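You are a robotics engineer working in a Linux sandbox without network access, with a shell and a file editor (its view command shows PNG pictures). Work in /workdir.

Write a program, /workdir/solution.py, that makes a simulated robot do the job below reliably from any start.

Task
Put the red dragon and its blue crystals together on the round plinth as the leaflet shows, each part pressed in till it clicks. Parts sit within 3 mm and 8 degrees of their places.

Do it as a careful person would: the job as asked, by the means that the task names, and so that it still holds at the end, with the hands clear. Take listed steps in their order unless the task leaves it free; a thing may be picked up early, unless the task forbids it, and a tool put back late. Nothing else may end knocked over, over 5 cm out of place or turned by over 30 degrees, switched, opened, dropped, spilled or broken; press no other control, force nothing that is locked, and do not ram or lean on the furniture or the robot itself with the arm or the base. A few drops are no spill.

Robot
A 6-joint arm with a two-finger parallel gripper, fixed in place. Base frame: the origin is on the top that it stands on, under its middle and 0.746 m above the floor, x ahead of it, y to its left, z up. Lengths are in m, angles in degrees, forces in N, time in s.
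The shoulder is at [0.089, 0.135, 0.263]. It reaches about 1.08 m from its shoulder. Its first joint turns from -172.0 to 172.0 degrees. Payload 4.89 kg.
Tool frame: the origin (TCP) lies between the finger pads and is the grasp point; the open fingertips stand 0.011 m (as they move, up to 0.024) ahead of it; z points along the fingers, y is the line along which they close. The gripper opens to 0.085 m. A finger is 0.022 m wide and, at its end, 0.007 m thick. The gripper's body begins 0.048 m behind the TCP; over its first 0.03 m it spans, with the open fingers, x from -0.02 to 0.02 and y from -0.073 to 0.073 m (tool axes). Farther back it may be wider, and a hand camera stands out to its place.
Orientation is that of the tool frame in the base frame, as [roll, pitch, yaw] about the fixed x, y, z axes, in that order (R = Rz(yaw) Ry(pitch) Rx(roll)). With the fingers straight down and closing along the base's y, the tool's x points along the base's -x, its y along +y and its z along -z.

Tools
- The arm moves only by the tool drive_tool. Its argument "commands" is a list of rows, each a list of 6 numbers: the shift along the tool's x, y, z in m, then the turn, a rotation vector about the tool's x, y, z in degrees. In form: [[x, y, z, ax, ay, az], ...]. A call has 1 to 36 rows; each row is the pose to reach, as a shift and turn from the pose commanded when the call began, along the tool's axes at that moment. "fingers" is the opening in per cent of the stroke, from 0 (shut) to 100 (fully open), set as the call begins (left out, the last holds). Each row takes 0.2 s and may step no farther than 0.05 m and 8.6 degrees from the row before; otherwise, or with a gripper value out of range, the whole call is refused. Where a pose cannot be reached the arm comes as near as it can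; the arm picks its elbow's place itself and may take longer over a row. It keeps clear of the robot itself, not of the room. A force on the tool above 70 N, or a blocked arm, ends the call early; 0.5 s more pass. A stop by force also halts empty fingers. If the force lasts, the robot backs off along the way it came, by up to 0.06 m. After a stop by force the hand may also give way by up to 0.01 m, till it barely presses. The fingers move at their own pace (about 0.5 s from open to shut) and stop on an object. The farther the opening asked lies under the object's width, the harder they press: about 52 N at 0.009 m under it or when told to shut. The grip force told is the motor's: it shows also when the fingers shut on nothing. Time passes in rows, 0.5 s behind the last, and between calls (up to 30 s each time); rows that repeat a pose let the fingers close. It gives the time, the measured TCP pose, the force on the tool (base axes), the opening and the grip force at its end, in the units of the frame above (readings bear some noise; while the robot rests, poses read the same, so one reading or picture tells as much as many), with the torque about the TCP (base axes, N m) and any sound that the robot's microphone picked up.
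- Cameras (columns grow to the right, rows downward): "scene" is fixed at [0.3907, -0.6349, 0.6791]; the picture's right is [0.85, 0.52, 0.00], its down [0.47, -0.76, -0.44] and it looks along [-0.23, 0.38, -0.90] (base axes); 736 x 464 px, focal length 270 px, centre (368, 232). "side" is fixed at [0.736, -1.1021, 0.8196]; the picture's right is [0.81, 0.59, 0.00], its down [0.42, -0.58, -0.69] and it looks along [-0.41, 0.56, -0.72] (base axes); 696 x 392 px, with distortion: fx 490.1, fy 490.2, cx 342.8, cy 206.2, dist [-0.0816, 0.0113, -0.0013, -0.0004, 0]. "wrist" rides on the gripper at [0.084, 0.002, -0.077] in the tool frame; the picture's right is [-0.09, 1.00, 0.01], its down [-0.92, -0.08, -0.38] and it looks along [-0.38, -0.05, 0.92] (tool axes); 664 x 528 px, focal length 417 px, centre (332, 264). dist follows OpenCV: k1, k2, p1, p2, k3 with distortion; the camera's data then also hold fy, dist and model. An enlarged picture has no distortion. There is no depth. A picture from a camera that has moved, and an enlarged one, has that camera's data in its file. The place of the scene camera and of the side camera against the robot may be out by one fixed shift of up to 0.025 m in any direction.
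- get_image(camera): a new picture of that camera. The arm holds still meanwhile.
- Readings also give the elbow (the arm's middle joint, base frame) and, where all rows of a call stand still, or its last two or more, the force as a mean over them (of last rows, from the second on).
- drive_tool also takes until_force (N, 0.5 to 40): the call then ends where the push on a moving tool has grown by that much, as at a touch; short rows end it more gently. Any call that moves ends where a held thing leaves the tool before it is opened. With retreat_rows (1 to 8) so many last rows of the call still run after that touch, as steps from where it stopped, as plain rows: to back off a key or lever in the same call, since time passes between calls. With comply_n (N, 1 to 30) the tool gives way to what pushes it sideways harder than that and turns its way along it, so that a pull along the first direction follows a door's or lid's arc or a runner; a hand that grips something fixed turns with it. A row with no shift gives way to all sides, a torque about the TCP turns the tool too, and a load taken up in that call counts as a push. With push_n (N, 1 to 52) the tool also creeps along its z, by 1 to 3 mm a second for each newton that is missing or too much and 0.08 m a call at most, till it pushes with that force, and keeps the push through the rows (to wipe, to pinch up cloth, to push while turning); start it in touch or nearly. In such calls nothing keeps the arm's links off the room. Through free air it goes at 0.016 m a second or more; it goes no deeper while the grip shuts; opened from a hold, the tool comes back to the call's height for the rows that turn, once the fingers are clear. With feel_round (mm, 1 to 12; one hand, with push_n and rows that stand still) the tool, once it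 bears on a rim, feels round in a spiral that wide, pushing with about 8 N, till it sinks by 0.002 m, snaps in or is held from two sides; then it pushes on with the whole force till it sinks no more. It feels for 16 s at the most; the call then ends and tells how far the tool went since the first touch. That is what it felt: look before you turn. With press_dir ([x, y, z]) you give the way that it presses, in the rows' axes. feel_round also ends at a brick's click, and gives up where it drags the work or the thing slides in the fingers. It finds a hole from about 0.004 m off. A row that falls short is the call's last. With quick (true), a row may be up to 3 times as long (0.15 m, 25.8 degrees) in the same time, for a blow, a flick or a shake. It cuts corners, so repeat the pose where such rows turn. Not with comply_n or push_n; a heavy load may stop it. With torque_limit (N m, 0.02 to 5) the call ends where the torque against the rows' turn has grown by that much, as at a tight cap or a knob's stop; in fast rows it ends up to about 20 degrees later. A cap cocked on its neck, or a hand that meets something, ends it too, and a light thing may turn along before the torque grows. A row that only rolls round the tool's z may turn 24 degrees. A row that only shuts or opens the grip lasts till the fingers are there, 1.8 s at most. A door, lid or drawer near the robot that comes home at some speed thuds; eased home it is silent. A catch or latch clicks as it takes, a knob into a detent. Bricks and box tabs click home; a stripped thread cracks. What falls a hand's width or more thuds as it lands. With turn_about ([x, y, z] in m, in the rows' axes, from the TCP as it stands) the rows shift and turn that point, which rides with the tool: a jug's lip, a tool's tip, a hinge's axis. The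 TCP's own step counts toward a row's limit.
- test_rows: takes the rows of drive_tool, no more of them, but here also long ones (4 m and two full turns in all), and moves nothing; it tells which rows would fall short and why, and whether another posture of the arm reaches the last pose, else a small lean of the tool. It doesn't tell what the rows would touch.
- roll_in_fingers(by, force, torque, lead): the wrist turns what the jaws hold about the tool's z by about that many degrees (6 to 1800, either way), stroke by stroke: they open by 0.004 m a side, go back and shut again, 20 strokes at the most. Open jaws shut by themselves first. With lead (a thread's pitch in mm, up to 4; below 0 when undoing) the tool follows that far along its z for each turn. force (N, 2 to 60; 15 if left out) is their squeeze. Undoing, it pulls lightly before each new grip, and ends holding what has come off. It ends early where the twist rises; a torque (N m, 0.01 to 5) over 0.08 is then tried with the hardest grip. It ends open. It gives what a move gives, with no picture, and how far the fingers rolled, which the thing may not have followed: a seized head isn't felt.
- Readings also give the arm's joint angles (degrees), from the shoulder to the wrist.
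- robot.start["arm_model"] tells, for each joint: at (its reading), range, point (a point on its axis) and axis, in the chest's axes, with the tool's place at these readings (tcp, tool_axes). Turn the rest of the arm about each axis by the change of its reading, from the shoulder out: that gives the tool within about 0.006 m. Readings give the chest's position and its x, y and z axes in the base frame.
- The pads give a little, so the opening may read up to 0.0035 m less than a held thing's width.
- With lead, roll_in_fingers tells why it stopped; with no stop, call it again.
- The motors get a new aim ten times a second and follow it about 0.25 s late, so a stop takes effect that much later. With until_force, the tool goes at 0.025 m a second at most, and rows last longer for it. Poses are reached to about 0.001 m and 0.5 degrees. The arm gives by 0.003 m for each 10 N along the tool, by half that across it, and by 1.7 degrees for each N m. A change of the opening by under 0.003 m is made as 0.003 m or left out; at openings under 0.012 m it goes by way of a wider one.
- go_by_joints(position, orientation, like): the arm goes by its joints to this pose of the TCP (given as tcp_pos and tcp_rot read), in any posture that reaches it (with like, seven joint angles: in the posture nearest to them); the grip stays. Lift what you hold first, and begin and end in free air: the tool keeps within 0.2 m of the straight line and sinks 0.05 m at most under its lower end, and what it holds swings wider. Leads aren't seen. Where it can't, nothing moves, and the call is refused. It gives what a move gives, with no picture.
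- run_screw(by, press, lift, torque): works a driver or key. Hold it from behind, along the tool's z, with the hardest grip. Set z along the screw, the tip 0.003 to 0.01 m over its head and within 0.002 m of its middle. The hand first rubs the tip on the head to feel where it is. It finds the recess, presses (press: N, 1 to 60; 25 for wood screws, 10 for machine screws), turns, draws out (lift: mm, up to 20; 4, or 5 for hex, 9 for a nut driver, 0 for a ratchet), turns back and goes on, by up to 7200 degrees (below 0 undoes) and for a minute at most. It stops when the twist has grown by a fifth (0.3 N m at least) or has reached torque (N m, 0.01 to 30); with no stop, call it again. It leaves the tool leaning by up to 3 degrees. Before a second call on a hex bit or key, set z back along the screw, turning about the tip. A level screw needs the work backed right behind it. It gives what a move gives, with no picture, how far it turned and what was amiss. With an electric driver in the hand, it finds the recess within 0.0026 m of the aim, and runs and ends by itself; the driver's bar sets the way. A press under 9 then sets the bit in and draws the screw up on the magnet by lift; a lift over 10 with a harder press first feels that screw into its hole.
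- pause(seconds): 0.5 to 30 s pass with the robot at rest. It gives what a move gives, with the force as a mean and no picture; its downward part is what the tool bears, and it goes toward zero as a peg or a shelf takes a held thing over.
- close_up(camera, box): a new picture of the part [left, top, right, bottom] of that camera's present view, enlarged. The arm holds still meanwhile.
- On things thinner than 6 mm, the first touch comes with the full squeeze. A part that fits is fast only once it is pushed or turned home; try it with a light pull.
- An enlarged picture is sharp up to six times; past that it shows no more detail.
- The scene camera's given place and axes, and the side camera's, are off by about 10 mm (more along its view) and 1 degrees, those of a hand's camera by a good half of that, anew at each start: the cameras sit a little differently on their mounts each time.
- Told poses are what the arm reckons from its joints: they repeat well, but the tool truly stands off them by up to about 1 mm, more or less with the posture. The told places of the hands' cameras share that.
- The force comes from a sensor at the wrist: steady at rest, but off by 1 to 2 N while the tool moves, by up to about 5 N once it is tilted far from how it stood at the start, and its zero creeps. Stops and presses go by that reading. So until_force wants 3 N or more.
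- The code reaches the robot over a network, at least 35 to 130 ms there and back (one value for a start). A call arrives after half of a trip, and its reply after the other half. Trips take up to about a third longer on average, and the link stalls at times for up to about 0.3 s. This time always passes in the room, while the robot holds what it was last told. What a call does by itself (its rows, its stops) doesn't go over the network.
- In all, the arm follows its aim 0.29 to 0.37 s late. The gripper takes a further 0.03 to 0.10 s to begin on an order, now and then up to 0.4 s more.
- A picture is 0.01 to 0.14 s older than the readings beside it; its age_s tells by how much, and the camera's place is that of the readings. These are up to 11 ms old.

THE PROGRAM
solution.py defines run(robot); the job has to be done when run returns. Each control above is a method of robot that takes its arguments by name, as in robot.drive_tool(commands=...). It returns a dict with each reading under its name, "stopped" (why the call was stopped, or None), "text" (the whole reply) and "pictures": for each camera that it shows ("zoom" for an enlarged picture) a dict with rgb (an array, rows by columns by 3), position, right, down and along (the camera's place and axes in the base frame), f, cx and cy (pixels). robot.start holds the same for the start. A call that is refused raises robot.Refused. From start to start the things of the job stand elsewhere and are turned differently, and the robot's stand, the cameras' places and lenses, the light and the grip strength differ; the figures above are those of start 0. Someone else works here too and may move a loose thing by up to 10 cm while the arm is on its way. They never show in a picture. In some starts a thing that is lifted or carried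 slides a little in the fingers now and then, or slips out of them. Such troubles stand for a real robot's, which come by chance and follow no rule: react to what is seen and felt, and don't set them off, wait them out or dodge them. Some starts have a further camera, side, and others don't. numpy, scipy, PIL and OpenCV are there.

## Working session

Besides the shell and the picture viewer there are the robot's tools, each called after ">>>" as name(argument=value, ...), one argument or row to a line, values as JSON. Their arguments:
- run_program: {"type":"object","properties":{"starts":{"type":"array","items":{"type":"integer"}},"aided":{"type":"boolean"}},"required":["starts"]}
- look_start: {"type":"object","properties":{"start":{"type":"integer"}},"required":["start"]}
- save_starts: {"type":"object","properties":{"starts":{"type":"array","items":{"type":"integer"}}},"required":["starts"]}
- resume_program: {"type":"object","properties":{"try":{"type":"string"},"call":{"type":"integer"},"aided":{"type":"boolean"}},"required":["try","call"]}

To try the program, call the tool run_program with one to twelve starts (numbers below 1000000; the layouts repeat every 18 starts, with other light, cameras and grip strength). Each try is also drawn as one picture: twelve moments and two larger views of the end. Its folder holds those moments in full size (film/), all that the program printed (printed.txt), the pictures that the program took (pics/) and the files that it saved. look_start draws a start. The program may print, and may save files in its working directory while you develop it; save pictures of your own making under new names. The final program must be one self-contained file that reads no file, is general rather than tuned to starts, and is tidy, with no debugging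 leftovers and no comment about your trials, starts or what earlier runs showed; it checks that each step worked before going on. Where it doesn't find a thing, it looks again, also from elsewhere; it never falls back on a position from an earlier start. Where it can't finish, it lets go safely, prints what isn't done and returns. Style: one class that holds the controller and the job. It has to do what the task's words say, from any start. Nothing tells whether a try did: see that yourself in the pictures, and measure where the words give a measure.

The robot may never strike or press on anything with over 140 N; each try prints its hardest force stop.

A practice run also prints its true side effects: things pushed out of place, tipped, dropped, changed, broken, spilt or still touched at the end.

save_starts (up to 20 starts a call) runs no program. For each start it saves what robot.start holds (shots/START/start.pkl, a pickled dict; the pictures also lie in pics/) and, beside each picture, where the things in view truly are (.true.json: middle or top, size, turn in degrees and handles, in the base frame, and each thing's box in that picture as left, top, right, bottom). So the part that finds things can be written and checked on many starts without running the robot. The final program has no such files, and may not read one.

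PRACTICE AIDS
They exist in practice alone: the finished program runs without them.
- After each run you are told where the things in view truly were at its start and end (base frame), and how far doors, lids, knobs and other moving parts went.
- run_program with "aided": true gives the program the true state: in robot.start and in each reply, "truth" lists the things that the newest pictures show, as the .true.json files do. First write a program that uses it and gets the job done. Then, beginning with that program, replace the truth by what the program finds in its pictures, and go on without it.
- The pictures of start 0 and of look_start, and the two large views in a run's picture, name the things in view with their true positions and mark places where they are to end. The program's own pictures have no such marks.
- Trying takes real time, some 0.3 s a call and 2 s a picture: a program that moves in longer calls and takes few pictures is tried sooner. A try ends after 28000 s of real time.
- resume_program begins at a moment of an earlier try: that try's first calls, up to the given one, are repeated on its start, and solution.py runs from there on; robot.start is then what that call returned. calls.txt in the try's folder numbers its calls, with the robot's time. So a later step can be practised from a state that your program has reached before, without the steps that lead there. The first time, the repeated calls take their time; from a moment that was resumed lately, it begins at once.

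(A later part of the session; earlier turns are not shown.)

View /workdir/runs/018_start5/film.png

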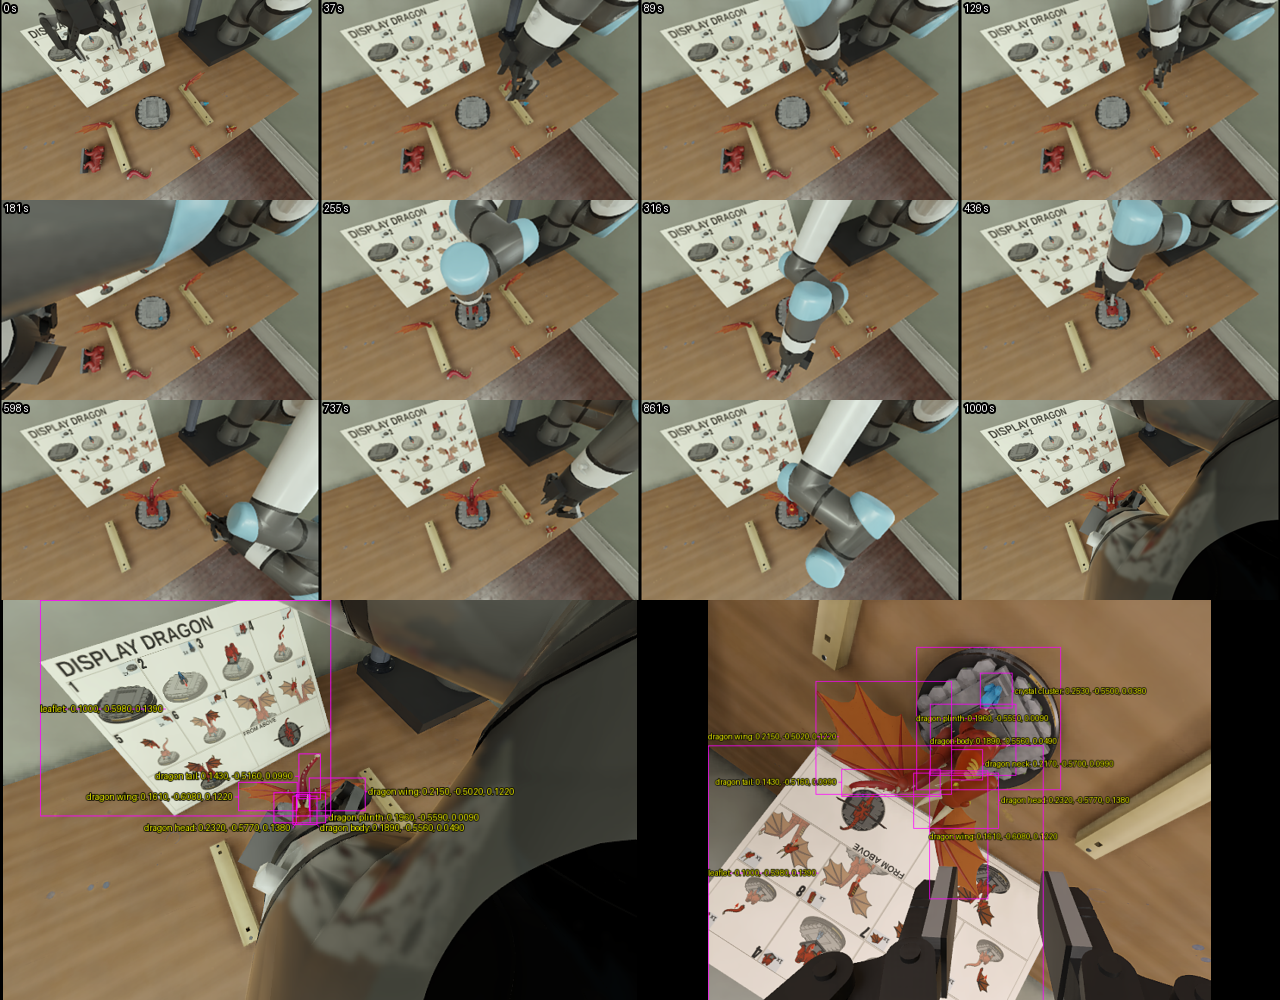

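```bash
cd /workdir && ls -la . src dev runs && wc -l src/* && cat src/z_job.py
```

```text
.:
total 48
drwxr-xr-x 10 agent agent 4096 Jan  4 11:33 .
drwxr-xr-x 22 root  root  4096 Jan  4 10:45 ..
drwxr-xr-x  2 agent agent 4096 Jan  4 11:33 __pycache__
drwxr-xr-x  3 agent agent 4096 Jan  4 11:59 dev
-rw-r--r--  1 agent agent  788 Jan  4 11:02 mont.py
drwxr-xr-x  2 agent agent 4096 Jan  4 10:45 pics
drwxr-xr-x 47 agent agent 4096 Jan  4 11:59 runs
drwxr-xr-x 28 agent agent 4096 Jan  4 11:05 shots
-rw-r--r--  1 agent agent  314 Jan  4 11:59 solution.py
drwxr-xr-x  2 agent agent 4096 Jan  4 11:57 src
drwxr-xr-x  3 agent agent 4096 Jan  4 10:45 start0
drwxr-xr-x  2 agent agent 4096 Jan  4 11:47 v

dev:
total 216
drwxr-xr-x  3 agent agent  4096 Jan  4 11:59 .
drwxr-xr-x 10 agent agent  4096 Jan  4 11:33 ..
drwxr-xr-x  2 agent agent  4096 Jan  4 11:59 __pycache__
-rw-r--r--  1 agent agent  4725 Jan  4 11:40 base.py
-rw-r--r--  1 agent agent  1299 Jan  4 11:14 cal0.py
-rw-r--r--  1 agent agent  1759 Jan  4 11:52 core.py
-rw-r--r--  1 agent agent   818 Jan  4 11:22 data.py
-rw-r--r--  1 agent agent 30443 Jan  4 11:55 db.pkl
-rw-r--r--  1 agent agent  2670 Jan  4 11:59 devjob.py
-rw-r--r--  1 agent agent  1623 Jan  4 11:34 e1.py
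-rw-r--r--  1 agent agent  2848 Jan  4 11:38 exp.py
-rw-r--r--  1 agent agent  1664 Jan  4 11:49 export.py
-rw-r--r--  1 agent agent   820 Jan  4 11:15 fit0.py
-rw-r--r--  1 agent agent  1307 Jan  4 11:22 fitcal.py
-rw-r--r--  1 agent agent 15776 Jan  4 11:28 par.pkl
-rw-r--r--  1 agent agent 14358 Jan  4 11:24 par_old.pkl
-rw-r--r--  1 agent agent  1296 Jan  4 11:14 pose0.pkl
-rw-r--r--  1 agent agent  1296 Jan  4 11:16 pose0b.pkl
-rw-r--r--  1 agent agent  1086 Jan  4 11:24 refit.py
-rw-r--r--  1 agent agent  1149 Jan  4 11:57 shapes_tail.txt
-rw-r--r--  1 agent agent   314 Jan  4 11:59 sol_dev.py
-rw-r--r--  1 agent agent 10485 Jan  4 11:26 spec.py
-rw-r--r--  1 agent agent   386 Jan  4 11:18 t1.py
-rw-r--r--  1 agent agent   167 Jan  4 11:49 t10.py
-rw-r--r--  1 agent agent   370 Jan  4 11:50 t11.py
-rw-r--r--  1 agent agent  1431 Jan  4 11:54 t12.py
-rw-r--r--  1 agent agent   600 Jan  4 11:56 t13.py
-rw-r--r--  1 agent agent   363 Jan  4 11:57 t14.py
-rw-r--r--  1 agent agent   817 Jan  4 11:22 t2.py
-rw-r--r--  1 agent agent   640 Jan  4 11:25 t3.py
-rw-r--r--  1 agent agent   910 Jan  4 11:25 t4.py
-rw-r--r--  1 agent agent   675 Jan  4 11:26 t5.py
-rw-r--r--  1 agent agent  1285 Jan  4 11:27 t6.py
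-rw-r--r--  1 agent agent   855 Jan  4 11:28 t7.py
-rw-r--r--  1 agent agent   994 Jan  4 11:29 t8.py
-rw-r--r--  1 agent agent   626 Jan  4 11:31 t9.py
-rw-r--r--  1 agent agent  6173 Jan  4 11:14 tri0.py

runs:
total 188
drwxr-xr-x 47 agent agent 4096 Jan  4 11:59 .
drwxr-xr-x 10 agent agent 4096 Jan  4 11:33 ..
drwxr-xr-x  4 agent agent 4096 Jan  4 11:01 002_start0
drwxr-xr-x  4 agent agent 4096 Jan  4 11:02 003_start0
drwxr-xr-x  4 agent agent 4096 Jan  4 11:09 005_start0
drwxr-xr-x  4 agent agent 4096 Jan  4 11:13 006_start1
drwxr-xr-x  4 agent agent 4096 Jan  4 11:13 006_start11
drwxr-xr-x  4 agent agent 4096 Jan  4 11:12 006_start12
drwxr-xr-x  4 agent agent 4096 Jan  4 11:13 006_start15
drwxr-xr-x  4 agent agent 4096 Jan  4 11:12 006_start16
drwxr-xr-x  4 agent agent 4096 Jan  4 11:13 006_start2
drwxr-xr-x  4 agent agent 4096 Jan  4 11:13 006_start3
drwxr-xr-x  4 agent agent 4096 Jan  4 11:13 006_start5
drwxr-xr-x  4 agent agent 4096 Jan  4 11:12 006_start6
drwxr-xr-x  4 agent agent 4096 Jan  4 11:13 006_start7
drwxr-xr-x  4 agent agent 4096 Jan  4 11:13 006_start8
drwxr-xr-x  4 agent agent 4096 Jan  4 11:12 006_start9
drwxr-xr-x  4 agent agent 4096 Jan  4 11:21 007_start10
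drwxr-xr-x  4 agent agent 4096 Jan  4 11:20 007_start13
drwxr-xr-x  4 agent agent 4096 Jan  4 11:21 007_start14
drwxr-xr-x  4 agent agent 4096 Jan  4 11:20 007_start17
drwxr-xr-x  4 agent agent 4096 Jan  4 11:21 007_start18
drwxr-xr-x  4 agent agent 4096 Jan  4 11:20 007_start4
drwxr-xr-x  4 agent agent 4096 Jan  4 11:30 008_start18
drwxr-xr-x  4 agent agent 4096 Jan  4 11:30 008_start4
drwxr-xr-x  4 agent agent 4096 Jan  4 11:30 009_start18
drwxr-xr-x  4 agent agent 4096 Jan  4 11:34 010_start18
drwxr-xr-x  4 agent agent 4096 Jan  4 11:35 011_start18
drwxr-xr-x  4 agent agent 4096 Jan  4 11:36 012_start18
drwxr-xr-x  4 agent agent 4096 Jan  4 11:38 013_start18
drwxr-xr-x  4 agent agent 4096 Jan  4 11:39 014_start18
drwxr-xr-x  4 agent agent 4096 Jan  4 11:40 015_start18
drwxr-xr-x  4 agent agent 4096 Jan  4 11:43 016_start18
drwxr-xr-x  5 agent agent 4096 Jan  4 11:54 017_start1
drwxr-xr-x  5 agent agent 4096 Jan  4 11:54 017_start10
drwxr-xr-x  5 agent agent 4096 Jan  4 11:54 017_start11
drwxr-xr-x  5 agent agent 4096 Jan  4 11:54 017_start12
drwxr-xr-x  5 agent agent 4096 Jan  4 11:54 017_start2
drwxr-xr-x  5 agent agent 4096 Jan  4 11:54 017_start3
drwxr-xr-x  5 agent agent 4096 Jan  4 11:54 017_start4
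drwxr-xr-x  5 agent agent 4096 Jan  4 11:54 017_start5
drwxr-xr-x  5 agent agent 4096 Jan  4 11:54 017_start6
drwxr-xr-x  5 agent agent 4096 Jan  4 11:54 017_start7
drwxr-xr-x  5 agent agent 4096 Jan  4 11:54 017_start8
drwxr-xr-x  5 agent agent 4096 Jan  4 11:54 017_start9
drwxr-xr-x  5 agent agent 4096 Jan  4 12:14 018_start5
drwxr-xr-x  5 agent agent 4096 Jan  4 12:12 018_start6

src:
total 120
drwxr-xr-x  2 agent agent  4096 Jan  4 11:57 .
drwxr-xr-x 10 agent agent  4096 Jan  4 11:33 ..
-rw-r--r--  1 agent agent  2025 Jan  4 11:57 a_geometry.py
-rw-r--r--  1 agent agent  9027 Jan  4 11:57 b_shapes.py
-rw-r--r--  1 agent agent  5756 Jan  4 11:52 c_mesh.py
-rw-r--r--  1 agent agent  6535 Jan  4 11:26 d_edges.py
-rw-r--r--  1 agent agent  6132 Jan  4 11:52 e_search.py
-rw-r--r--  1 agent agent  3343 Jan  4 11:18 f_calibrate.py
-rw-r--r--  1 agent agent  4520 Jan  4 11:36 g_arm.py
-rw-r--r--  1 agent agent  7516 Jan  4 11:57 h_room.py
-rw-r--r--  1 agent agent  7258 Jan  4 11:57 i_grasp.py
-rw-r--r--  1 agent agent  6151 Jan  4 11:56 j_survey.py
-rw-r--r--  1 agent agent 34511 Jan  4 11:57 z_job.py
   82 src/a_geometry.py
  127 src/b_shapes.py
  111 src/c_mesh.py
  115 src/d_edges.py
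  118 src/e_search.py
   63 src/f_calibrate.py
   78 src/g_arm.py
  152 src/h_room.py
  123 src/i_grasp.py
  104 src/j_survey.py
  617 src/z_job.py
 1690 total
# ---------------------------------------------------------------- the controller and the job

SURE = 0.56
PRESS = 55


class DragonBuilder:
    """Finds the kit with the hand camera, then mounts the parts in the leaflet's order."""

    def __init__(self, robot):
        self.robot = robot
        self.clicks = 0
        self.read(robot.start)
        self.lens = view_of(robot.start["pictures"]["wrist"])
        self.camera = inverse(self.tool) @ self.lens.told
        self.camera_error, self.white = np.zeros(6), np.ones(3, np.float32)
        self.scale, self.sizes, self.table = 1.0, {"stand": 1.0}, 0.0
        self.poses = {"stand": np.eye(4)}
        self.mounted = []
        self.held = None
        self.failures = {name: [] for name in SEATS}

    # ------------------------------------------------------------ moving

    def read(self, reply):
        self.tool = pose(Rotation.from_euler("xyz", reply["tcp_rot"], degrees=True).as_matrix(), reply["tcp_pos"])
        self.gap = round(float(np.clip(reply["finger_gap"], 0, OPEN)), 4)
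        self.force, self.moment = np.array(reply["wrist_force"]), np.array(reply["moment"])
        self.clicks += any("heard" in line and "snap" in line for line in reply.get("text", "").split("\n"))

    def drive(self, poses, gap=None, **options):
        """Drive through tool poses; tells whether the arm went all the way."""
        if gap is not None:
            options["fingers"] = float(np.clip(100 * gap / OPEN, 0, 100))
        for k in range(0, len(poses), 20):
            steps = [inverse(self.tool) @ T for T in poses[k:k + 20]]
            reply = self.robot.drive_tool(commands=[np.r_[T[:3, 3], turn_of(T)].tolist() for T in steps], **options)
            self.read(reply)
            if reply["stopped"] or "out of reach" in reply["text"]:
                self.log("stopped", reply["stopped"] or reply["text"], self.force)  #DEV
                return False
        return True

    def glide(self, T, step=0.015, **options):
        return self.drive(straight(self.tool, T, step), **options)

    def set_fingers(self, gap):
        self.drive([self.tool] * 3, gap)

    def model(self, name):
        return model_of(name, self.sizes.get(name, self.scale))

    def missing(self):
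        return [name for name in SEATS if name not in self.poses and not (self.held and self.held.name == name)]

    def room(self, without=()):
        """All that the arm has to keep clear of; floor is the height up to which unseen things may reach."""
        things = tuple((name, self.sizes.get(name, self.scale), tuple(T.ravel())) for name, T in self.poses.items()
                       if name not in without)
        room = Record(cloud=cloud_around(things), table=self.table - 0.3 * MM, floor=0.3, wall=shift([0, 9, 0]))
        if "leaflet" in self.poses:
            room.floor = 0.14 if set(WINGS) & set(self.missing()) else 0.06
            room.wall = self.poses["leaflet"] @ shift([0, 0.12, 0])
        if RACKS[0] in self.poses:
            room.wall[:3, :3] = self.poses[RACKS[0]][:3, :3]
        return room

    def load(self, *gaps):
        """Balls that fill the hand, as it is and at further openings, and what it holds."""
        balls = [hand_balls(gap) for gap in {round(gap, 3) for gap in (self.gap,) + gaps}]
        if self.held:
            points = moved(inverse(self.held.grip), thinned(self.model(self.held.name).skin, 7 * MM))
            balls.append(np.c_[points, np.full(len(points), 3 * MM)])
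        return np.concatenate(balls)

    def travel(self, goal, gap=None):
        """Go to a pose, round everything known; tells whether there was a way."""
        sweeps = route(self.room(), self.tool, goal, self.load(gap or self.gap))
        if sweeps is None:
            self.log("no route", joints_at(self.tool), joints_at(goal))  #DEV
            return False
        for T in sweeps:
            if not self.drive(T[:0:-3][::-1], gap):
                self.glide(T[max(0, np.argmin([length((pose_ - self.tool).ravel()) for pose_ in T]) - 3)])
                raise RuntimeError("the arm was stopped on its way")
        return self.glide(goal)

    # ------------------------------------------------------------ looking

    def look(self, centre=None, radius=None):
        """A picture from the hand camera, enlarged around a place if one is given."""
        if centre is None:
            view = view_of(self.robot.get_image(camera="wrist")["pictures"]["wrist"])
        else:
            seen, size = moved(inverse(self.tool @ self.camera), centre), np.array(self.lens.rgb.shape[1::-1])
            half = size * np.clip(radius * self.lens.f / max(seen[2], 0.03) / size[1], 1 / 12, 1 / 2)
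            middle = np.clip(to_pixels(self.lens, seen), half, size - half)
            box = np.round(np.r_[middle - half, middle + half]).astype(int).tolist()
            view = view_of(self.robot.close_up(camera="wrist", box=box)["pictures"]["zoom"])
        view.tool, view.gap = view.told @ inverse(self.camera), self.gap
        self.keep(view)  #DEV
        view.rgb *= self.white
        view.pose = nudged(view.told, self.camera_error)
        return self.covered([view], self.poses)[0]

    def covered(self, views, sought=()):
        """Mark in views what the hand and the known things hide, but for the things sought."""
        for view in views:
            things = {name: T for name, T in self.poses.items() if name != "stand"}
            if self.held:
                things[self.held.name] = view.tool @ inverse(self.held.grip)
            names = [name for name in things if name not in sought]
            mesh = joined([hand_mesh(view.gap, slice(5))] + [self.model(name).mesh for name in names],
                          [view.tool] + [things[name] for name in names])
            view.cover = cv2.dilate(render(view, mesh, np.eye(4))[1].astype(np.float32), np.ones((3, 3)))
        return views

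    def aimed_at(self, centre, roll, lean, distance, aside=(0, 0)):
        """The tool pose from which the camera has a place in view, in its middle or aside of that."""
        yaw = heading(centre - SHOULDER) + 166 - roll
        T = turn(UP * yaw) @ turn([lean[1], lean[0], 0]) @ turn([180, 0, 0])
        return shift(centre - moved(T @ self.camera, distance * np.r_[aside, 1])) @ T

    def roomy(self, T):
        room = self.room()
        return T[(clearance(room, T, self.load(OPEN), 0.03, room.floor) > 0.02) & (joint_room(joints_at(T)) > 4)]

    def look_round(self, centre, radius, distance=0.24, sought=()):
        """Visit poses that show a place from ever new sides, with nothing in between."""
        T = np.array([self.aimed_at(centre, roll, (forward, sideways), far) for roll in range(-160, 161, 20)
                      for forward in (-25, 0, 20) for sideways in (-20, 0, 20) for far in (distance, distance + 0.1)])
        T = self.roomy(T)
        sights, tree = (T @ self.camera)[:, :3, 3] - centre, self.room(sought).cloud.tree
        lines = centre + unit(sights)[:, None, None] * np.arange(0.01, 0.2, 0.006)[:, None, None] \
            + directions(12) * radius * 0.5
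        hidden = (tree.query(lines, distance_upper_bound=4 * MM)[0] < 1).any(1).mean(1)
        costs = 6 * hidden + 10 * length(sights) + (angle(sights, UP) / 45) ** 2
        while np.isfinite(costs).any():
            best = np.argmin(costs + length(joints_at(T) - joints_at(self.tool)) / 150)
            costs[best] = np.inf
            if self.travel(T[best]):
                costs += np.maximum(55 - angle(sights, sights[best]), 0) / 8
                yield

    def views_of(self, centre, radius, count, sought=()):
        return [self.look(centre, radius) for _ in islice(self.look_round(centre, radius, sought=sought), count)]

    def look_from_high(self, centre, roll):
        """A wide picture from above everything on the table, or None where the arm can't get."""
        T = level([centre[0], centre[1], 0.36], heading(centre - SHOULDER) + 166 - roll) @ turn([180, 0, 0])
        return self.look() if joint_room(joints_at(T)) > 0 and self.travel(T, OPEN) else None

    # ------------------------------------------------------------ finding the kit

    def get_over_plinth(self):
        """Rise, and go over the plinth with the help of the fixed cameras; returns its rough place."""
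        spots = [spot_plinth(view_of(picture), np.array([0.35, 0, 0.015]), 0.95)
                 for picture in self.robot.start["pictures"].values()]
        places = [spot.place for spot in sorted(spots, key=lambda spot: -spot.score) if spot.score > 0.12]
        places += [moved(turn(UP * yaw, SHOULDER), [0.62, 0, 0.015]) for yaw in (0, -35, 35, -70, 70)]
        for goal in (np.r_[self.tool[:2, 3], 0.36], np.r_[places[0][:2], 0.36]):
            poses = straight(self.tool, pose(self.tool[:3, :3], goal), 0.03)
< truncated lines 296-483 >
...    """Look closely at how a part lies now; search for it if it isn't where it was."""
        shape = shape_of(name, self.scale)
        for _ in range(3):
            if name not in self.poses:
                break
            guess = self.poses[name]
            views = self.covered(self.views_of(moved(guess, shape.middle), shape.radius + 0.012, 2, [name]), [name])
            fit = refine(views, shape, guess)
            if fit.share < 0.68 and views:
                fit = best_of([fit, search(views, shape, moved(guess, shape.heart), 0.008)])
            self.log("locate", name, fit.share, np.round(apart(guess, fit.pose), 4), "up", fit.pose[2, :3])  #DEV
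            if fit.share > SURE:
                self.poses[name] = fit.pose
                return
            del self.poses[name]
            self.find_missing([], guess[:3, 3])
        raise RuntimeError(f"the {name} wasn't found")

    # ------------------------------------------------------------ handling a part

    def places_for(self, name, room):
        """Where a part can be put: its seat first, then free rack holes and free spots on the table."""
        bulk, shape = bulk_of(name, self.scale), shape_of(name, self.scale)
        pegged = bulk[:, 2].min() < -MM
        depth = (10.5 if pegged else 6.8) * self.scale * MM
        places = [Record(pose=self.seat_of(name) @ turn(UP * yaw), on="plinth", depth=depth, fee=0)
                  for yaw in range(0, 360, 90 if name == "crystal" else 360)]
        for rack in [rack for rack in RACKS if rack in self.poses and pegged]:
            holes = [self.poses[rack] @ level(np.array([0, y, RACK_TOP]) * self.scale * MM, yaw)
                     for y in RACK_HOLES[rack] for yaw in range(0, 360, 90)]
            places += [Record(pose=T, on=rack, depth=depth, fee=1) for T in holes
                       if room.cloud.tree.query(moved(T, bulk[bulk[:, 2] > 8 * MM]))[0].min() > 6 * MM]
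        # The table top is convex, so it lies under everything between the things that stand on it.
        feet = np.concatenate([moved(T, self.model(other).mesh.points) for other, T in self.poses.items()
                               if other in ("plinth", "leaflet") + RACKS] + [self.footprints])
        sides = ConvexHull(feet[:, :2]).equations
        spots = level_grid(np.r_[self.poses["plinth"][:2, 3], self.table], 0.5, 0.015).reshape(-1, 3)
        spots = spots[(spots[:, :2] @ sides[:, :2].T + sides[:, 2]).max(1) < -0.4 * shape.radius]
        free = cKDTree(thinned(room.cloud.tree.data * [1, 1, 0], 4 * MM)[:, :2]).query(spots[:, :2])[0] - shape.radius
        for _ in range(5):
            if free.max() < 4 * MM:
                break
            spot = spots[free.argmax()]
            free[length(spots - spot) < 0.09] = 0
            for up in RESTS[name]:
                tilt = pose(Rotation.align_vectors(UP, up)[0].as_matrix()) @ shift(-shape.middle)
                places += [Record(pose=level(spot - UP * moved(tilt, bulk)[:, 2].min(), yaw) @ tilt, on="table", depth=0,
                                  fee=0.5 if up[2] == 1 else 2) for yaw in range(0, 360, 45)]
        return places

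    def plan(self, name):
        """The grasps that can begin to bring a part home, best first, and the places with the cost left from each."""
        grasps, room = grasps_of(name, self.scale), self.room([name])
        places = self.places_for(name, room)
        doubts = np.zeros(len(grasps.cost))
        for k in self.failures[name]:
            alike = length((grasps.pose - grasps.pose[k])[:, :3, :3].reshape(-1, 9)) < 0.8
            doubts += (grasps.hold == grasps.hold[k]) * (0.7 + 1.5 * alike) + alike
        if self.in_seat(name):
            total = hold_costs(room, self.poses[name], grasps.pose, grasps.width, True) + grasps.cost + doubts
            total += 20 * ~grasps.firm
            left = np.array([0 if place.on == "plinth" else np.inf for place in places])
        else:
            total, left = plan_moves(room, grasps, self.poses[name], [place.pose for place in places],
                                     np.array([place.fee for place in places]),
                                     sum(place.on == "plinth" for place in places), doubts)
            self.log("plan", name, total.min(), [places[k].on for k in plan_moves.chain], plan_moves.checked)  #DEV
        for place, cost in zip(places, left):
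            place.left = cost
        return [Record(number=k, pose=grasps.pose[k], width=grasps.width[k], firm=grasps.firm[k])
                for k in np.argsort(total)[:40] if total[k] < np.inf], places

    def in_seat(self, name, within_distance=0.006):
        """Whether a part stands in its seat, home or not."""
        seat = inverse(self.seat_of(name)) @ self.poses[name]
        turned = min(length(turn_of(seat @ turn(UP * yaw))) for yaw in range(0, 360, 90 if name == "crystal" else 360))
        return length(seat[:2, 3]) < 2.5 * MM and abs(seat[2, 3]) < within_distance and turned < 7

    def pick(self, name, grasp):
        """From the stand-off pose, close in on a part and grip it; tells whether it is in the hand."""
        shape, T = shape_of(name, self.scale), self.poses[name]
        view = self.look(moved(T, shape.middle), shape.radius + 0.005)
        fit = refine(self.covered([view], [name]), shape, T, doubt=(0.7, 0.7, 0.5, 0.7, 0.7, 0.7))
        self.log("pregrasp", fit.share, (fit.pose - T)[:3, 3] / MM)  #DEV
        if fit.share < 0.42:
            return False
        T = fit.pose @ grasp.pose
        arrived = self.glide(T, 0.004, until_force=6) or apart(self.tool, T)[0] < 2.5 * MM
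        if arrived:
            self.set_fingers(0)
            self.log("gripped", self.gap / MM, grasp.width / MM, self.force)  #DEV
            if self.gap > max(1.5 * MM, 0.75 * grasp.width - 4 * MM):
                self.held = Record(name=name, grip=inverse(fit.pose) @ self.tool, gap=self.gap, grasp=grasp)
                del self.poses[name]
                return True
            self.set_fingers(grasp.width + PLAY)
        self.glide(T @ shift(-STAND_OFF * UP))
        return False

    def held_pose(self):
        return self.tool @ inverse(self.held.grip)

    def check_held(self):
        """See how the part sits in the fingers; returns the view, or None if the part is lost."""
        name, T = self.held.name, self.held_pose()
        shape = shape_of(name, self.scale)
        if self.gap > 1.2 * MM:
            views = self.covered([self.look(moved(T, shape.middle), shape.radius + 0.012)], [name])
            fit = refine(views, shape, T, doubt=(1.5, 1.5, 1.5, 4, 4, 4))
            if fit.share < 0.68:
                turns = Rotation.from_matrix(T[:3, :3]) * Rotation.from_rotvec(
                    np.random.default_rng(5).normal(size=(300, 3)) * 0.25)
                fit = best_of([fit, refine(views, shape, T, (8, 6, 4, 3, 2, 1.2, 0.8, 0.5), (3, 3, 3, 10, 10, 10)),
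                               search(views, shape, moved(T, shape.heart), 0.002, turns=turns, count=4)])
            E = inverse(T) @ fit.pose  #DEV
            self.log("in hand", fit.share, (E[:3, 3] / MM).round(1), turn_of(E).round(1), "sd", fit.doubt.round(1), "gap", self.gap / MM)  #DEV
            if fit.share > 0.45:
                self.held.grip = inverse(fit.pose) @ self.tool
            return views[0]
        self.log("LOST", name)  #DEV
        self.held = None
        self.find_missing([], np.r_[T[:2, 3], self.table])
        return None

    def release(self):
        name, T = self.held.name, self.held_pose()
        self.set_fingers(max(self.gap, self.held.grasp.width) + PLAY)
        self.poses[name], self.held = T, None
        self.glide(self.tool @ shift(-STAND_OFF * UP), 0.008)

    def carry(self, places):
        """Take the held part to just over the best place that it can be put in with this grip."""
        room, held = self.room(), self.held
        lefts = [0 if place.on == "plinth" and held.grasp.firm else place.left for place in places]
        costs = np.array([left + hold_costs(room, shift(UP * MM) @ place.pose, held.grip[None],
                                            np.array([held.grasp.width]), True)[0] if left < np.inf else left
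                          for place, left in zip(places, lefts)])
        for k in np.argsort(costs)[:6]:
            if costs[k] < np.inf and self.travel(shift(UP * (places[k].depth + 0.012)) @ places[k].pose @ held.grip):
                self.log("carried to", places[k].on, costs[k], "up", places[k].pose[2, :3], "tilt", angle(self.tool[:3, 2], -UP))  #DEV
                return places[k]
        return None

    def aim(self, place, view):
        """Correct a place by what the view from just over it shows; tells whether it is still there."""
        names = ["plinth"] + self.mounted if place.on == "plinth" else [place.on]
        T, mouth = self.poses[place.on], place.pose[:3, 3]
        shape = self.dragon(mouth) if place.on == "plinth" else Record(mesh=self.model(place.on).mesh,
                                                                       middle=moved(inverse(T), mouth))
        fit = refine(self.covered([view], names), shape, T, doubt=(0.7, 0.7, 0.4, 0.05, 0.05, 0.3))
        self.log("aim", fit.share, (moved(fit.pose, shape.middle) - mouth) / MM, turn_of(inverse(T) @ fit.pose)[2])  #DEV
        if fit.share > 0.4:
            place.pose = fit.pose @ inverse(T) @ place.pose
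        return fit.share > 0.4 or place.on != "plinth"

    def press(self, place, force, rest):
        """Press the held part down, giving way sideways, till it clicks or bears the force; then ease off."""
        clicks, borne = self.clicks, 0
        for _ in range(30):
            push = self.force - rest
            self.log("   press", moved(inverse(place.pose), self.held_pose()[:3, 3]) / MM, push, self.moment)  #DEV
            borne += push[2] > 0.85 * force
            if borne > 1 or self.clicks > clicks or self.height_over(place) < -4 * MM:
                break
            step = np.r_[np.clip(push[:2] / 10, -0.7, 0.7), np.clip((push[2] - force) / 4, -1.5, 1)]
            self.drive([shift(step * MM) @ self.tool])
        height = self.height_over(place)
        for _ in range(6):
            push = self.force - rest
            if length(push) < 3.5:
                break
            self.drive([shift(np.clip(push / [8, 8, 4.5], -6, 6) * MM) @ self.tool])
        return height

    def height_over(self, place):
        return self.held_pose()[2, 3] - place.pose[2, 3]

    def lower(self, place):
        """Set the held part down or into its hole, feeling round if it lands on the rim; tells whether it is there."""
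        self.glide(shift(UP * (place.depth + 0.004)) @ place.pose @ self.held.grip)
        for k in range(9 if place.depth else 1):
            aside = moved(turn(137.5 * k * UP), [1.1 * MM * k ** 0.5, 0, 0])
            T = shift(aside) @ place.pose @ self.held.grip
            self.glide(shift(UP * (place.depth + 0.003)) @ T)
            rest = self.force
            self.glide(shift(-2 * MM * UP) @ T, 0.0015, until_force=3.5)
            height = self.press(place, 9 if place.depth else 3, rest)
            self.log("lowered", k, height / MM)  #DEV
            if not place.depth or height < place.depth - 3.5 * MM:
                if place.on == "plinth" and self.held.grasp.firm and self.clicks == self.held.clicks:
                    self.press(place, PRESS, rest)
                return True
        return False

    def transfer(self, name):
        """Take a part one step towards its seat; tells whether that step went as planned."""
        grasps, places = self.plan(name)
        start, seated = self.poses[name], self.in_seat(name)
        grasp = next((grasp for grasp in grasps[:3] + grasps[3::6]
                      if self.travel(start @ grasp.pose @ shift(-STAND_OFF * UP), grasp.width + PLAY)), None)
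        if grasp is None:
            raise RuntimeError(f"there is no way to take the {name} to its seat")
        self.log("grasp", HOLDS[name][grasps_of(name, self.scale).hold[grasp.number]][:3], "z", grasp.pose[:3, 2], "tilt", angle(self.tool[:3, 2], -UP))  #DEV
        self.failures[name].append(grasp.number)
        if not self.pick(name, grasp):
            return
        self.held.clicks = self.clicks
        if seated:
            self.press(places[0], PRESS, self.force)
            return self.release()
        back = Record(pose=self.held_pose(), on="table", depth=0)
        self.lift()
        if not self.check_held():
            return
        place = self.carry(places)
        view = self.check_held()
        if not view:
            return
        if place and (place.on == "table" or self.aim(place, view)) and self.lower(place):
            self.failures[name].pop()
        else:
            self.lift()
            if self.travel(shift(0.012 * UP) @ back.pose @ self.held.grip):
                self.lower(back)
        self.release()

    def lift(self):
        """Raise the held part a little, the way that is most clear."""
        ways = np.r_[[UP], directions(60)[:14]]
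        room, load = self.room(), self.load()
        clear = sum(clearance(room, np.array([shift(way * far) @ self.tool for way in ways]), load, 6 * MM)
                    for far in (0.008, 0.016, 0.025))
        upright = self.held_pose()[2, 2] > 0.98
        self.glide(shift(0.025 * ways[0 if upright else np.argmax(clear + 0.01 * ways[:, 2])]) @ self.tool, 0.005)

    # ------------------------------------------------------------ the job

    def mount(self, name):
        for _ in range(14):
            if name in self.poses:
                self.check_around(self.poses[name][:3, 3])
            self.locate(name)
            clicks = self.clicks
            self.transfer(name)
            if self.clicks > clicks and name in self.poses:
                self.locate(name)
                E = inverse(self.seat_of(name)) @ self.poses[name]  #DEV
                self.log("SEATED", name, (E[:3, 3] / MM).round(1), turn_of(E).round(1))  #DEV
                if self.in_seat(name, 2.5 * MM):
                    self.mounted.append(name)
                    return self.set_plinth(self.poses["plinth"])
        raise RuntimeError(f"the {name} didn't go home")

    def run(self):
        try:
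            self.survey()
            self.footprints = np.array([moved(self.poses[name], shape_of(name, self.scale).middle)
                                        for name in SEATS if name in self.poses and name not in WINGS]).reshape(-1, 3)
            for name in SEATS:
                self.checkpoint(name)  #DEV
                self.mount(name)
            print("The dragon and its crystals are mounted; every part clicked home.")
        except (RuntimeError, self.robot.Refused) as trouble:
            print(f"Stopped: {trouble}. Not mounted: {', '.join(name for name in SEATS if name not in self.mounted)}.")


def run(robot):
    DragonBuilder(robot).run()
```

```bash
cd /workdir && sed -n 140,345p src/z_job.py
```

```text
            costs[best] = np.inf
            if self.travel(T[best]):
                costs += np.maximum(55 - angle(sights, sights[best]), 0) / 8
                yield

    def views_of(self, centre, radius, count, sought=()):
        return [self.look(centre, radius) for _ in islice(self.look_round(centre, radius, sought=sought), count)]

    def look_from_high(self, centre, roll):
        """A wide picture from above everything on the table, or None where the arm can't get."""
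        T = level([centre[0], centre[1], 0.36], heading(centre - SHOULDER) + 166 - roll) @ turn([180, 0, 0])
        return self.look() if joint_room(joints_at(T)) > 0 and self.travel(T, OPEN) else None

    # ------------------------------------------------------------ finding the kit

    def get_over_plinth(self):
        """Rise, and go over the plinth with the help of the fixed cameras; returns its rough place."""
        spots = [spot_plinth(view_of(picture), np.array([0.35, 0, 0.015]), 0.95)
                 for picture in self.robot.start["pictures"].values()]
        places = [spot.place for spot in sorted(spots, key=lambda spot: -spot.score) if spot.score > 0.12]
        places += [moved(turn(UP * yaw, SHOULDER), [0.62, 0, 0.015]) for yaw in (0, -35, 35, -70, 70)]
        for goal in (np.r_[self.tool[:2, 3], 0.36], np.r_[places[0][:2], 0.36]):
            poses = straight(self.tool, pose(self.tool[:3, :3], goal), 0.03)
            self.drive(list(takewhile(lambda T: joint_room(joints_at(T)) > -3, poses)))
        for place in places:
            view = self.look_from_high(place, 45 * np.sign(joints_at(self.tool)[5]))
            if view:
                spot = spot_plinth(view, place, 0.5)
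                self.log("plinth spot", place, spot.place, spot.score)  #DEV
                if spot.score > 0.1:
                    yield spot.place

    def survey(self):
        """Find the leaflet and the plinth, calibrate the hand camera on the plinth, and find every part."""
        for centre in self.get_over_plinth():
            self.poses = {"stand": np.eye(4)}
            way = np.sign(joints_at(self.tool)[5])
            wide = list(filter(None, (self.look_from_high(centre, way * roll) for roll in (135, 45, -45, -135))))
            if len(wide) < 2:
                continue
            self.balance(wide, wide, centre)
            if self.find_leaflet(wide, centre * [1, 1, 0], 5) and self.calibrate(centre, wide):
                self.find_leaflet(self.covered(wide, ["leaflet"]), self.poses["plinth"][:3, 3], 0.5)
                return self.find_missing(wide)
        raise RuntimeError("the plinth and the leaflet weren't found")

    def balance(self, views, others, centre):
        """Make the stone of the plinth grey, in the other views and from now on."""
        stone = centre + directions(300)[None] * [0.045, 0.045, 0]
        colour = np.median(np.concatenate([sample(view.rgb, project(view, stone))[0] for view in views]), 0) + 1
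        self.white = self.white * colour.mean() / colour
        for view in others:
            view.rgb *= colour.mean() / colour

    def find_leaflet(self, views, plinth, doubt):
        for view in views:
            view.doubt = doubt
        fit = fit_leaflet(views, mesh_of(SOLIDS["leaflet"]), plinth)
        self.log("leaflet", fit.share, fit.pose[:3, 3], fit.size)  #DEV
        if fit.share > 0.4:
            self.poses["leaflet"], self.sizes["leaflet"] = fit.pose, fit.size
        return fit.share > 0.4

    def calibrate(self, centre, wide):
        """Look at the plinth from many sides: that gives the camera's true seat, the plinth and the kit's size."""
        shots = ((-140, 0, 0.3, (0, 0)), (-100, 0, 0.3, (0.42, 0)), (-60, 25, 0.3, (0, -0.3)),
                 (-20, -10, 0.3, (-0.42, 0)), (20, 15, 0.33, (0, 0)), (60, -20, 0.28, (0.42, -0.2)),
                 (100, 5, 0.3, (-0.42, -0.2)), (140, -10, 0.27, (0, 0)))
        for _ in range(2):
            views = []
            for roll, lean, distance, aside in shots[::-1 if joints_at(self.tool)[5] > 0 else 1]:
                T = self.roomy(np.array([self.aimed_at(centre, roll, (lean + (12 - lean) * k, 0), distance + 0.1 * k,
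                                                       np.multiply(aside, 1 - k * k)) for k in np.linspace(0, 1, 9)]))
                if len(T) and self.travel(T[0]):
                    views.append(self.look(centre, 0.115))
            if len(views) < 4:
                return False
            self.camera_error, points = camera_error(views, centre)
            for view in views + wide:
                view.pose = nudged(view.told, self.camera_error)
            top = np.median(np.r_[points[length(points - centre) < 0.06, 2], 0.022])
            fit = fit_plinth(views[3:] + views[:3], mesh_of(SOLIDS["plinth"]), np.r_[centre[:2], top - 0.0255],
                             (0.93, 1.0), 4)
            self.log("plinth", len(views), fit.share, fit.pose[:3, 3], fit.size, top, self.camera_error)  #DEV
            if fit.share > 0.62:
                self.poses["plinth"], self.scale, self.table = fit.pose, fit.size, fit.pose[2, 3]
                self.balance(views, wide, centre)
                return True
            centre = spot_plinth(self.look(), centre, 0.3).place
        return False

    def find_missing(self, views, near=None):
        """Look at every coloured lump that isn't accounted for, in ever more of the table, till no part is missing."""
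        middle = moved(self.poses["leaflet"], [0, -0.33, 0])
        places = [middle + self.poses["leaflet"][:3, 0] * x for x in (-0.25, 0.25, 0, -0.5, 0.5)]
        if near is not None:
            places = [near] + sorted(places, key=lambda place: length(place - near))
        for place in [None] * bool(views) + places:
            if place is not None:
                views = views[-6:] + self.wide_views(place, 2)
            tried = []
            for blue in (False, True):
                while names := [name for name in self.missing() if (name == "crystal") == blue]:
                    lumps = [lump for lump in blobs(self.covered(views), middle, 0.7, blue)
                             if all(length(lump.centre - other) > 0.02 for other in tried)]
                    if not lumps or len(tried) > 9:
                        break
                    tried.append(lumps[0].centre)
                    self.identify(lumps[0], names, views)
            if not self.missing():
                return

    def wide_views(self, place, count):
        views = []
        for _ in islice(self.look_round(place, 0.05, 0.38, self.poses.keys() - {"stand", "leaflet"}), count):
            views.append(self.look())
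        return views

    def identify(self, lump, names, wide):
        """Find out from close by which part a lump is and how it lies."""
        views = self.covered(self.views_of(lump.centre, np.clip(lump.radius + 0.035, 0.07, 0.11), 2))
        lumps = blobs(views + wide, np.r_[lump.centre[:2], self.table], 0.12, names == ["crystal"])
        if len(views) < 2 or not lumps:
            return
        lump = max(lumps, key=lambda other: other.size / (0.02 + length(other.centre - lump.centre)) ** 2)

        def unlikeness(name):
            points = thinned(self.model(name).skin, 6 * MM)
            radius = np.percentile(length(points - points.mean(0)), 90)
            return (abs(np.log(len(points) / lump.size)) + 2 * abs(np.log(radius / lump.radius))
                    + ((name in WINGS) != (lump.top > self.table + 0.085)))

        fits = {}
        for name in sorted(names, key=unlikeness):
            if name in WINGS and not fits.keys() & WINGS and self.find_racked_wing(lump, views, wide):
                return
            fits[name] = search(views, shape_of(name, self.scale), lump.centre, 0.008)
            self.log("  try", name, fits[name].share, lump.centre, lump.size, lump.radius, lump.top)  #DEV
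            if fits[name].share > 0.7 and (name not in WINGS or set(WINGS) & set(names) <= fits.keys()):
                break
        name = max(fits, key=lambda name: fits[name].share)
        if fits[name].share > SURE:
            self.poses[name] = fits[name].pose

    def find_racked_wing(self, lump, views, wide):
        """A wing that stands upright, and the rack under it, which also tells the two wings apart."""
        fits = []
        for name, rack in zip(WINGS, RACKS):
            if name in self.missing() and lump.top > self.table + 0.07:
                fit = search(views, shape_of(name, self.scale), lump.centre, 0.012, freedom=(0, 0, 1), count=3,
                             turns=Rotation.from_rotvec(np.outer(np.linspace(0, 2 * np.pi, 400), UP)))
                under = fit_standing(views + wide, self.model(rack).mesh,
                                     level([*fit.pose[:2, 3], self.table], heading(fit.pose[:, 0])), 1,
                                     (8, 5, 3, 2, 1, 1), (2, 2, 0.5, 3, 0.01))
                fits.append(Record(share=fit.share + under.share, wing=fit.share, poses={name: fit.pose, rack: under.pose}))
                self.log("  try", name, fit.share, under.share, lump.centre, apart(fit.pose, under.pose))  #DEV
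        if fits and best_of(fits).wing > SURE:
            self.poses.update(best_of(fits).poses)
            return True
        return False

    def seat_of(self, name):
        return self.poses["plinth"] @ shift(np.multiply(SEATS[name], self.scale * MM))

    def dragon(self, middle):
        """The plinth with what is mounted on it, as one shape."""
        seats = [inverse(self.poses["plinth"]) @ self.seat_of(name) for name in self.mounted]
        return Record(mesh=joined([self.model(name).mesh for name in ["plinth"] + self.mounted], [np.eye(4)] + seats),
                      middle=moved(inverse(self.poses["plinth"]), middle))

    def set_plinth(self, T):
        self.poses["plinth"] = T
        self.poses.update({name: self.seat_of(name) for name in self.mounted})

    def find_plinth_again(self):
        names, centre = ["plinth"] + self.mounted, self.poses["plinth"][:3, 3] + 0.018 * UP
        for _ in range(3):
            spots = [spot_plinth(view, centre, 0.35) for view in self.wide_views(centre, 2)]
            centre = max(spots, key=lambda spot: spot.score).place if spots else centre
            self.set_plinth(pose(self.poses["plinth"][:3, :3], np.r_[centre[:2], self.table]))
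            views = self.covered(self.views_of(centre, 0.115, 3, names), names)
            fit = fit_plinth(views, self.dragon(centre).mesh, self.poses["plinth"][:3, 3], (1,), 0.01)
            self.log("plinth again", fit.share, fit.pose[:3, 3])  #DEV
            if fit.share > SURE:
                return self.set_plinth(fit.pose)
        raise RuntimeError("the plinth wasn't found again")

    def check_around(self, place):
        """Make sure with a wide picture that the things around a place still are where they were."""
        for view in self.wide_views(place, 1):
            for name in [name for name in SEATS if name in self.poses and name not in self.mounted]:
                shape, T = shape_of(name, self.scale), self.poses[name]
                heart = moved(T, shape.heart)
                if within(view, project(view, heart), 15):
                    votes = vote_map(self.covered([view], [name])[0], heart, shape.radius)
                    if vote([votes], shape, T[None, :3, :3], heart[None])[0] * MM ** 2 < -0.15 * shape.areas.min():
                        self.log("gone", name)  #DEV
                        del self.poses[name]
                        place = heart
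            centre = self.poses["plinth"][:3, 3]
            if within(view, project(view, centre), 20):
                fit = refine(self.covered([view], ["plinth"] + self.mounted), self.dragon(centre), self.poses["plinth"],
                             (3, 2, 1), (1, 1, 0.5, 0.1, 0.1, 0.5))
                self.log("plinth check", fit.share)  #DEV
                if fit.share < 0.45:
                    self.find_plinth_again()
```

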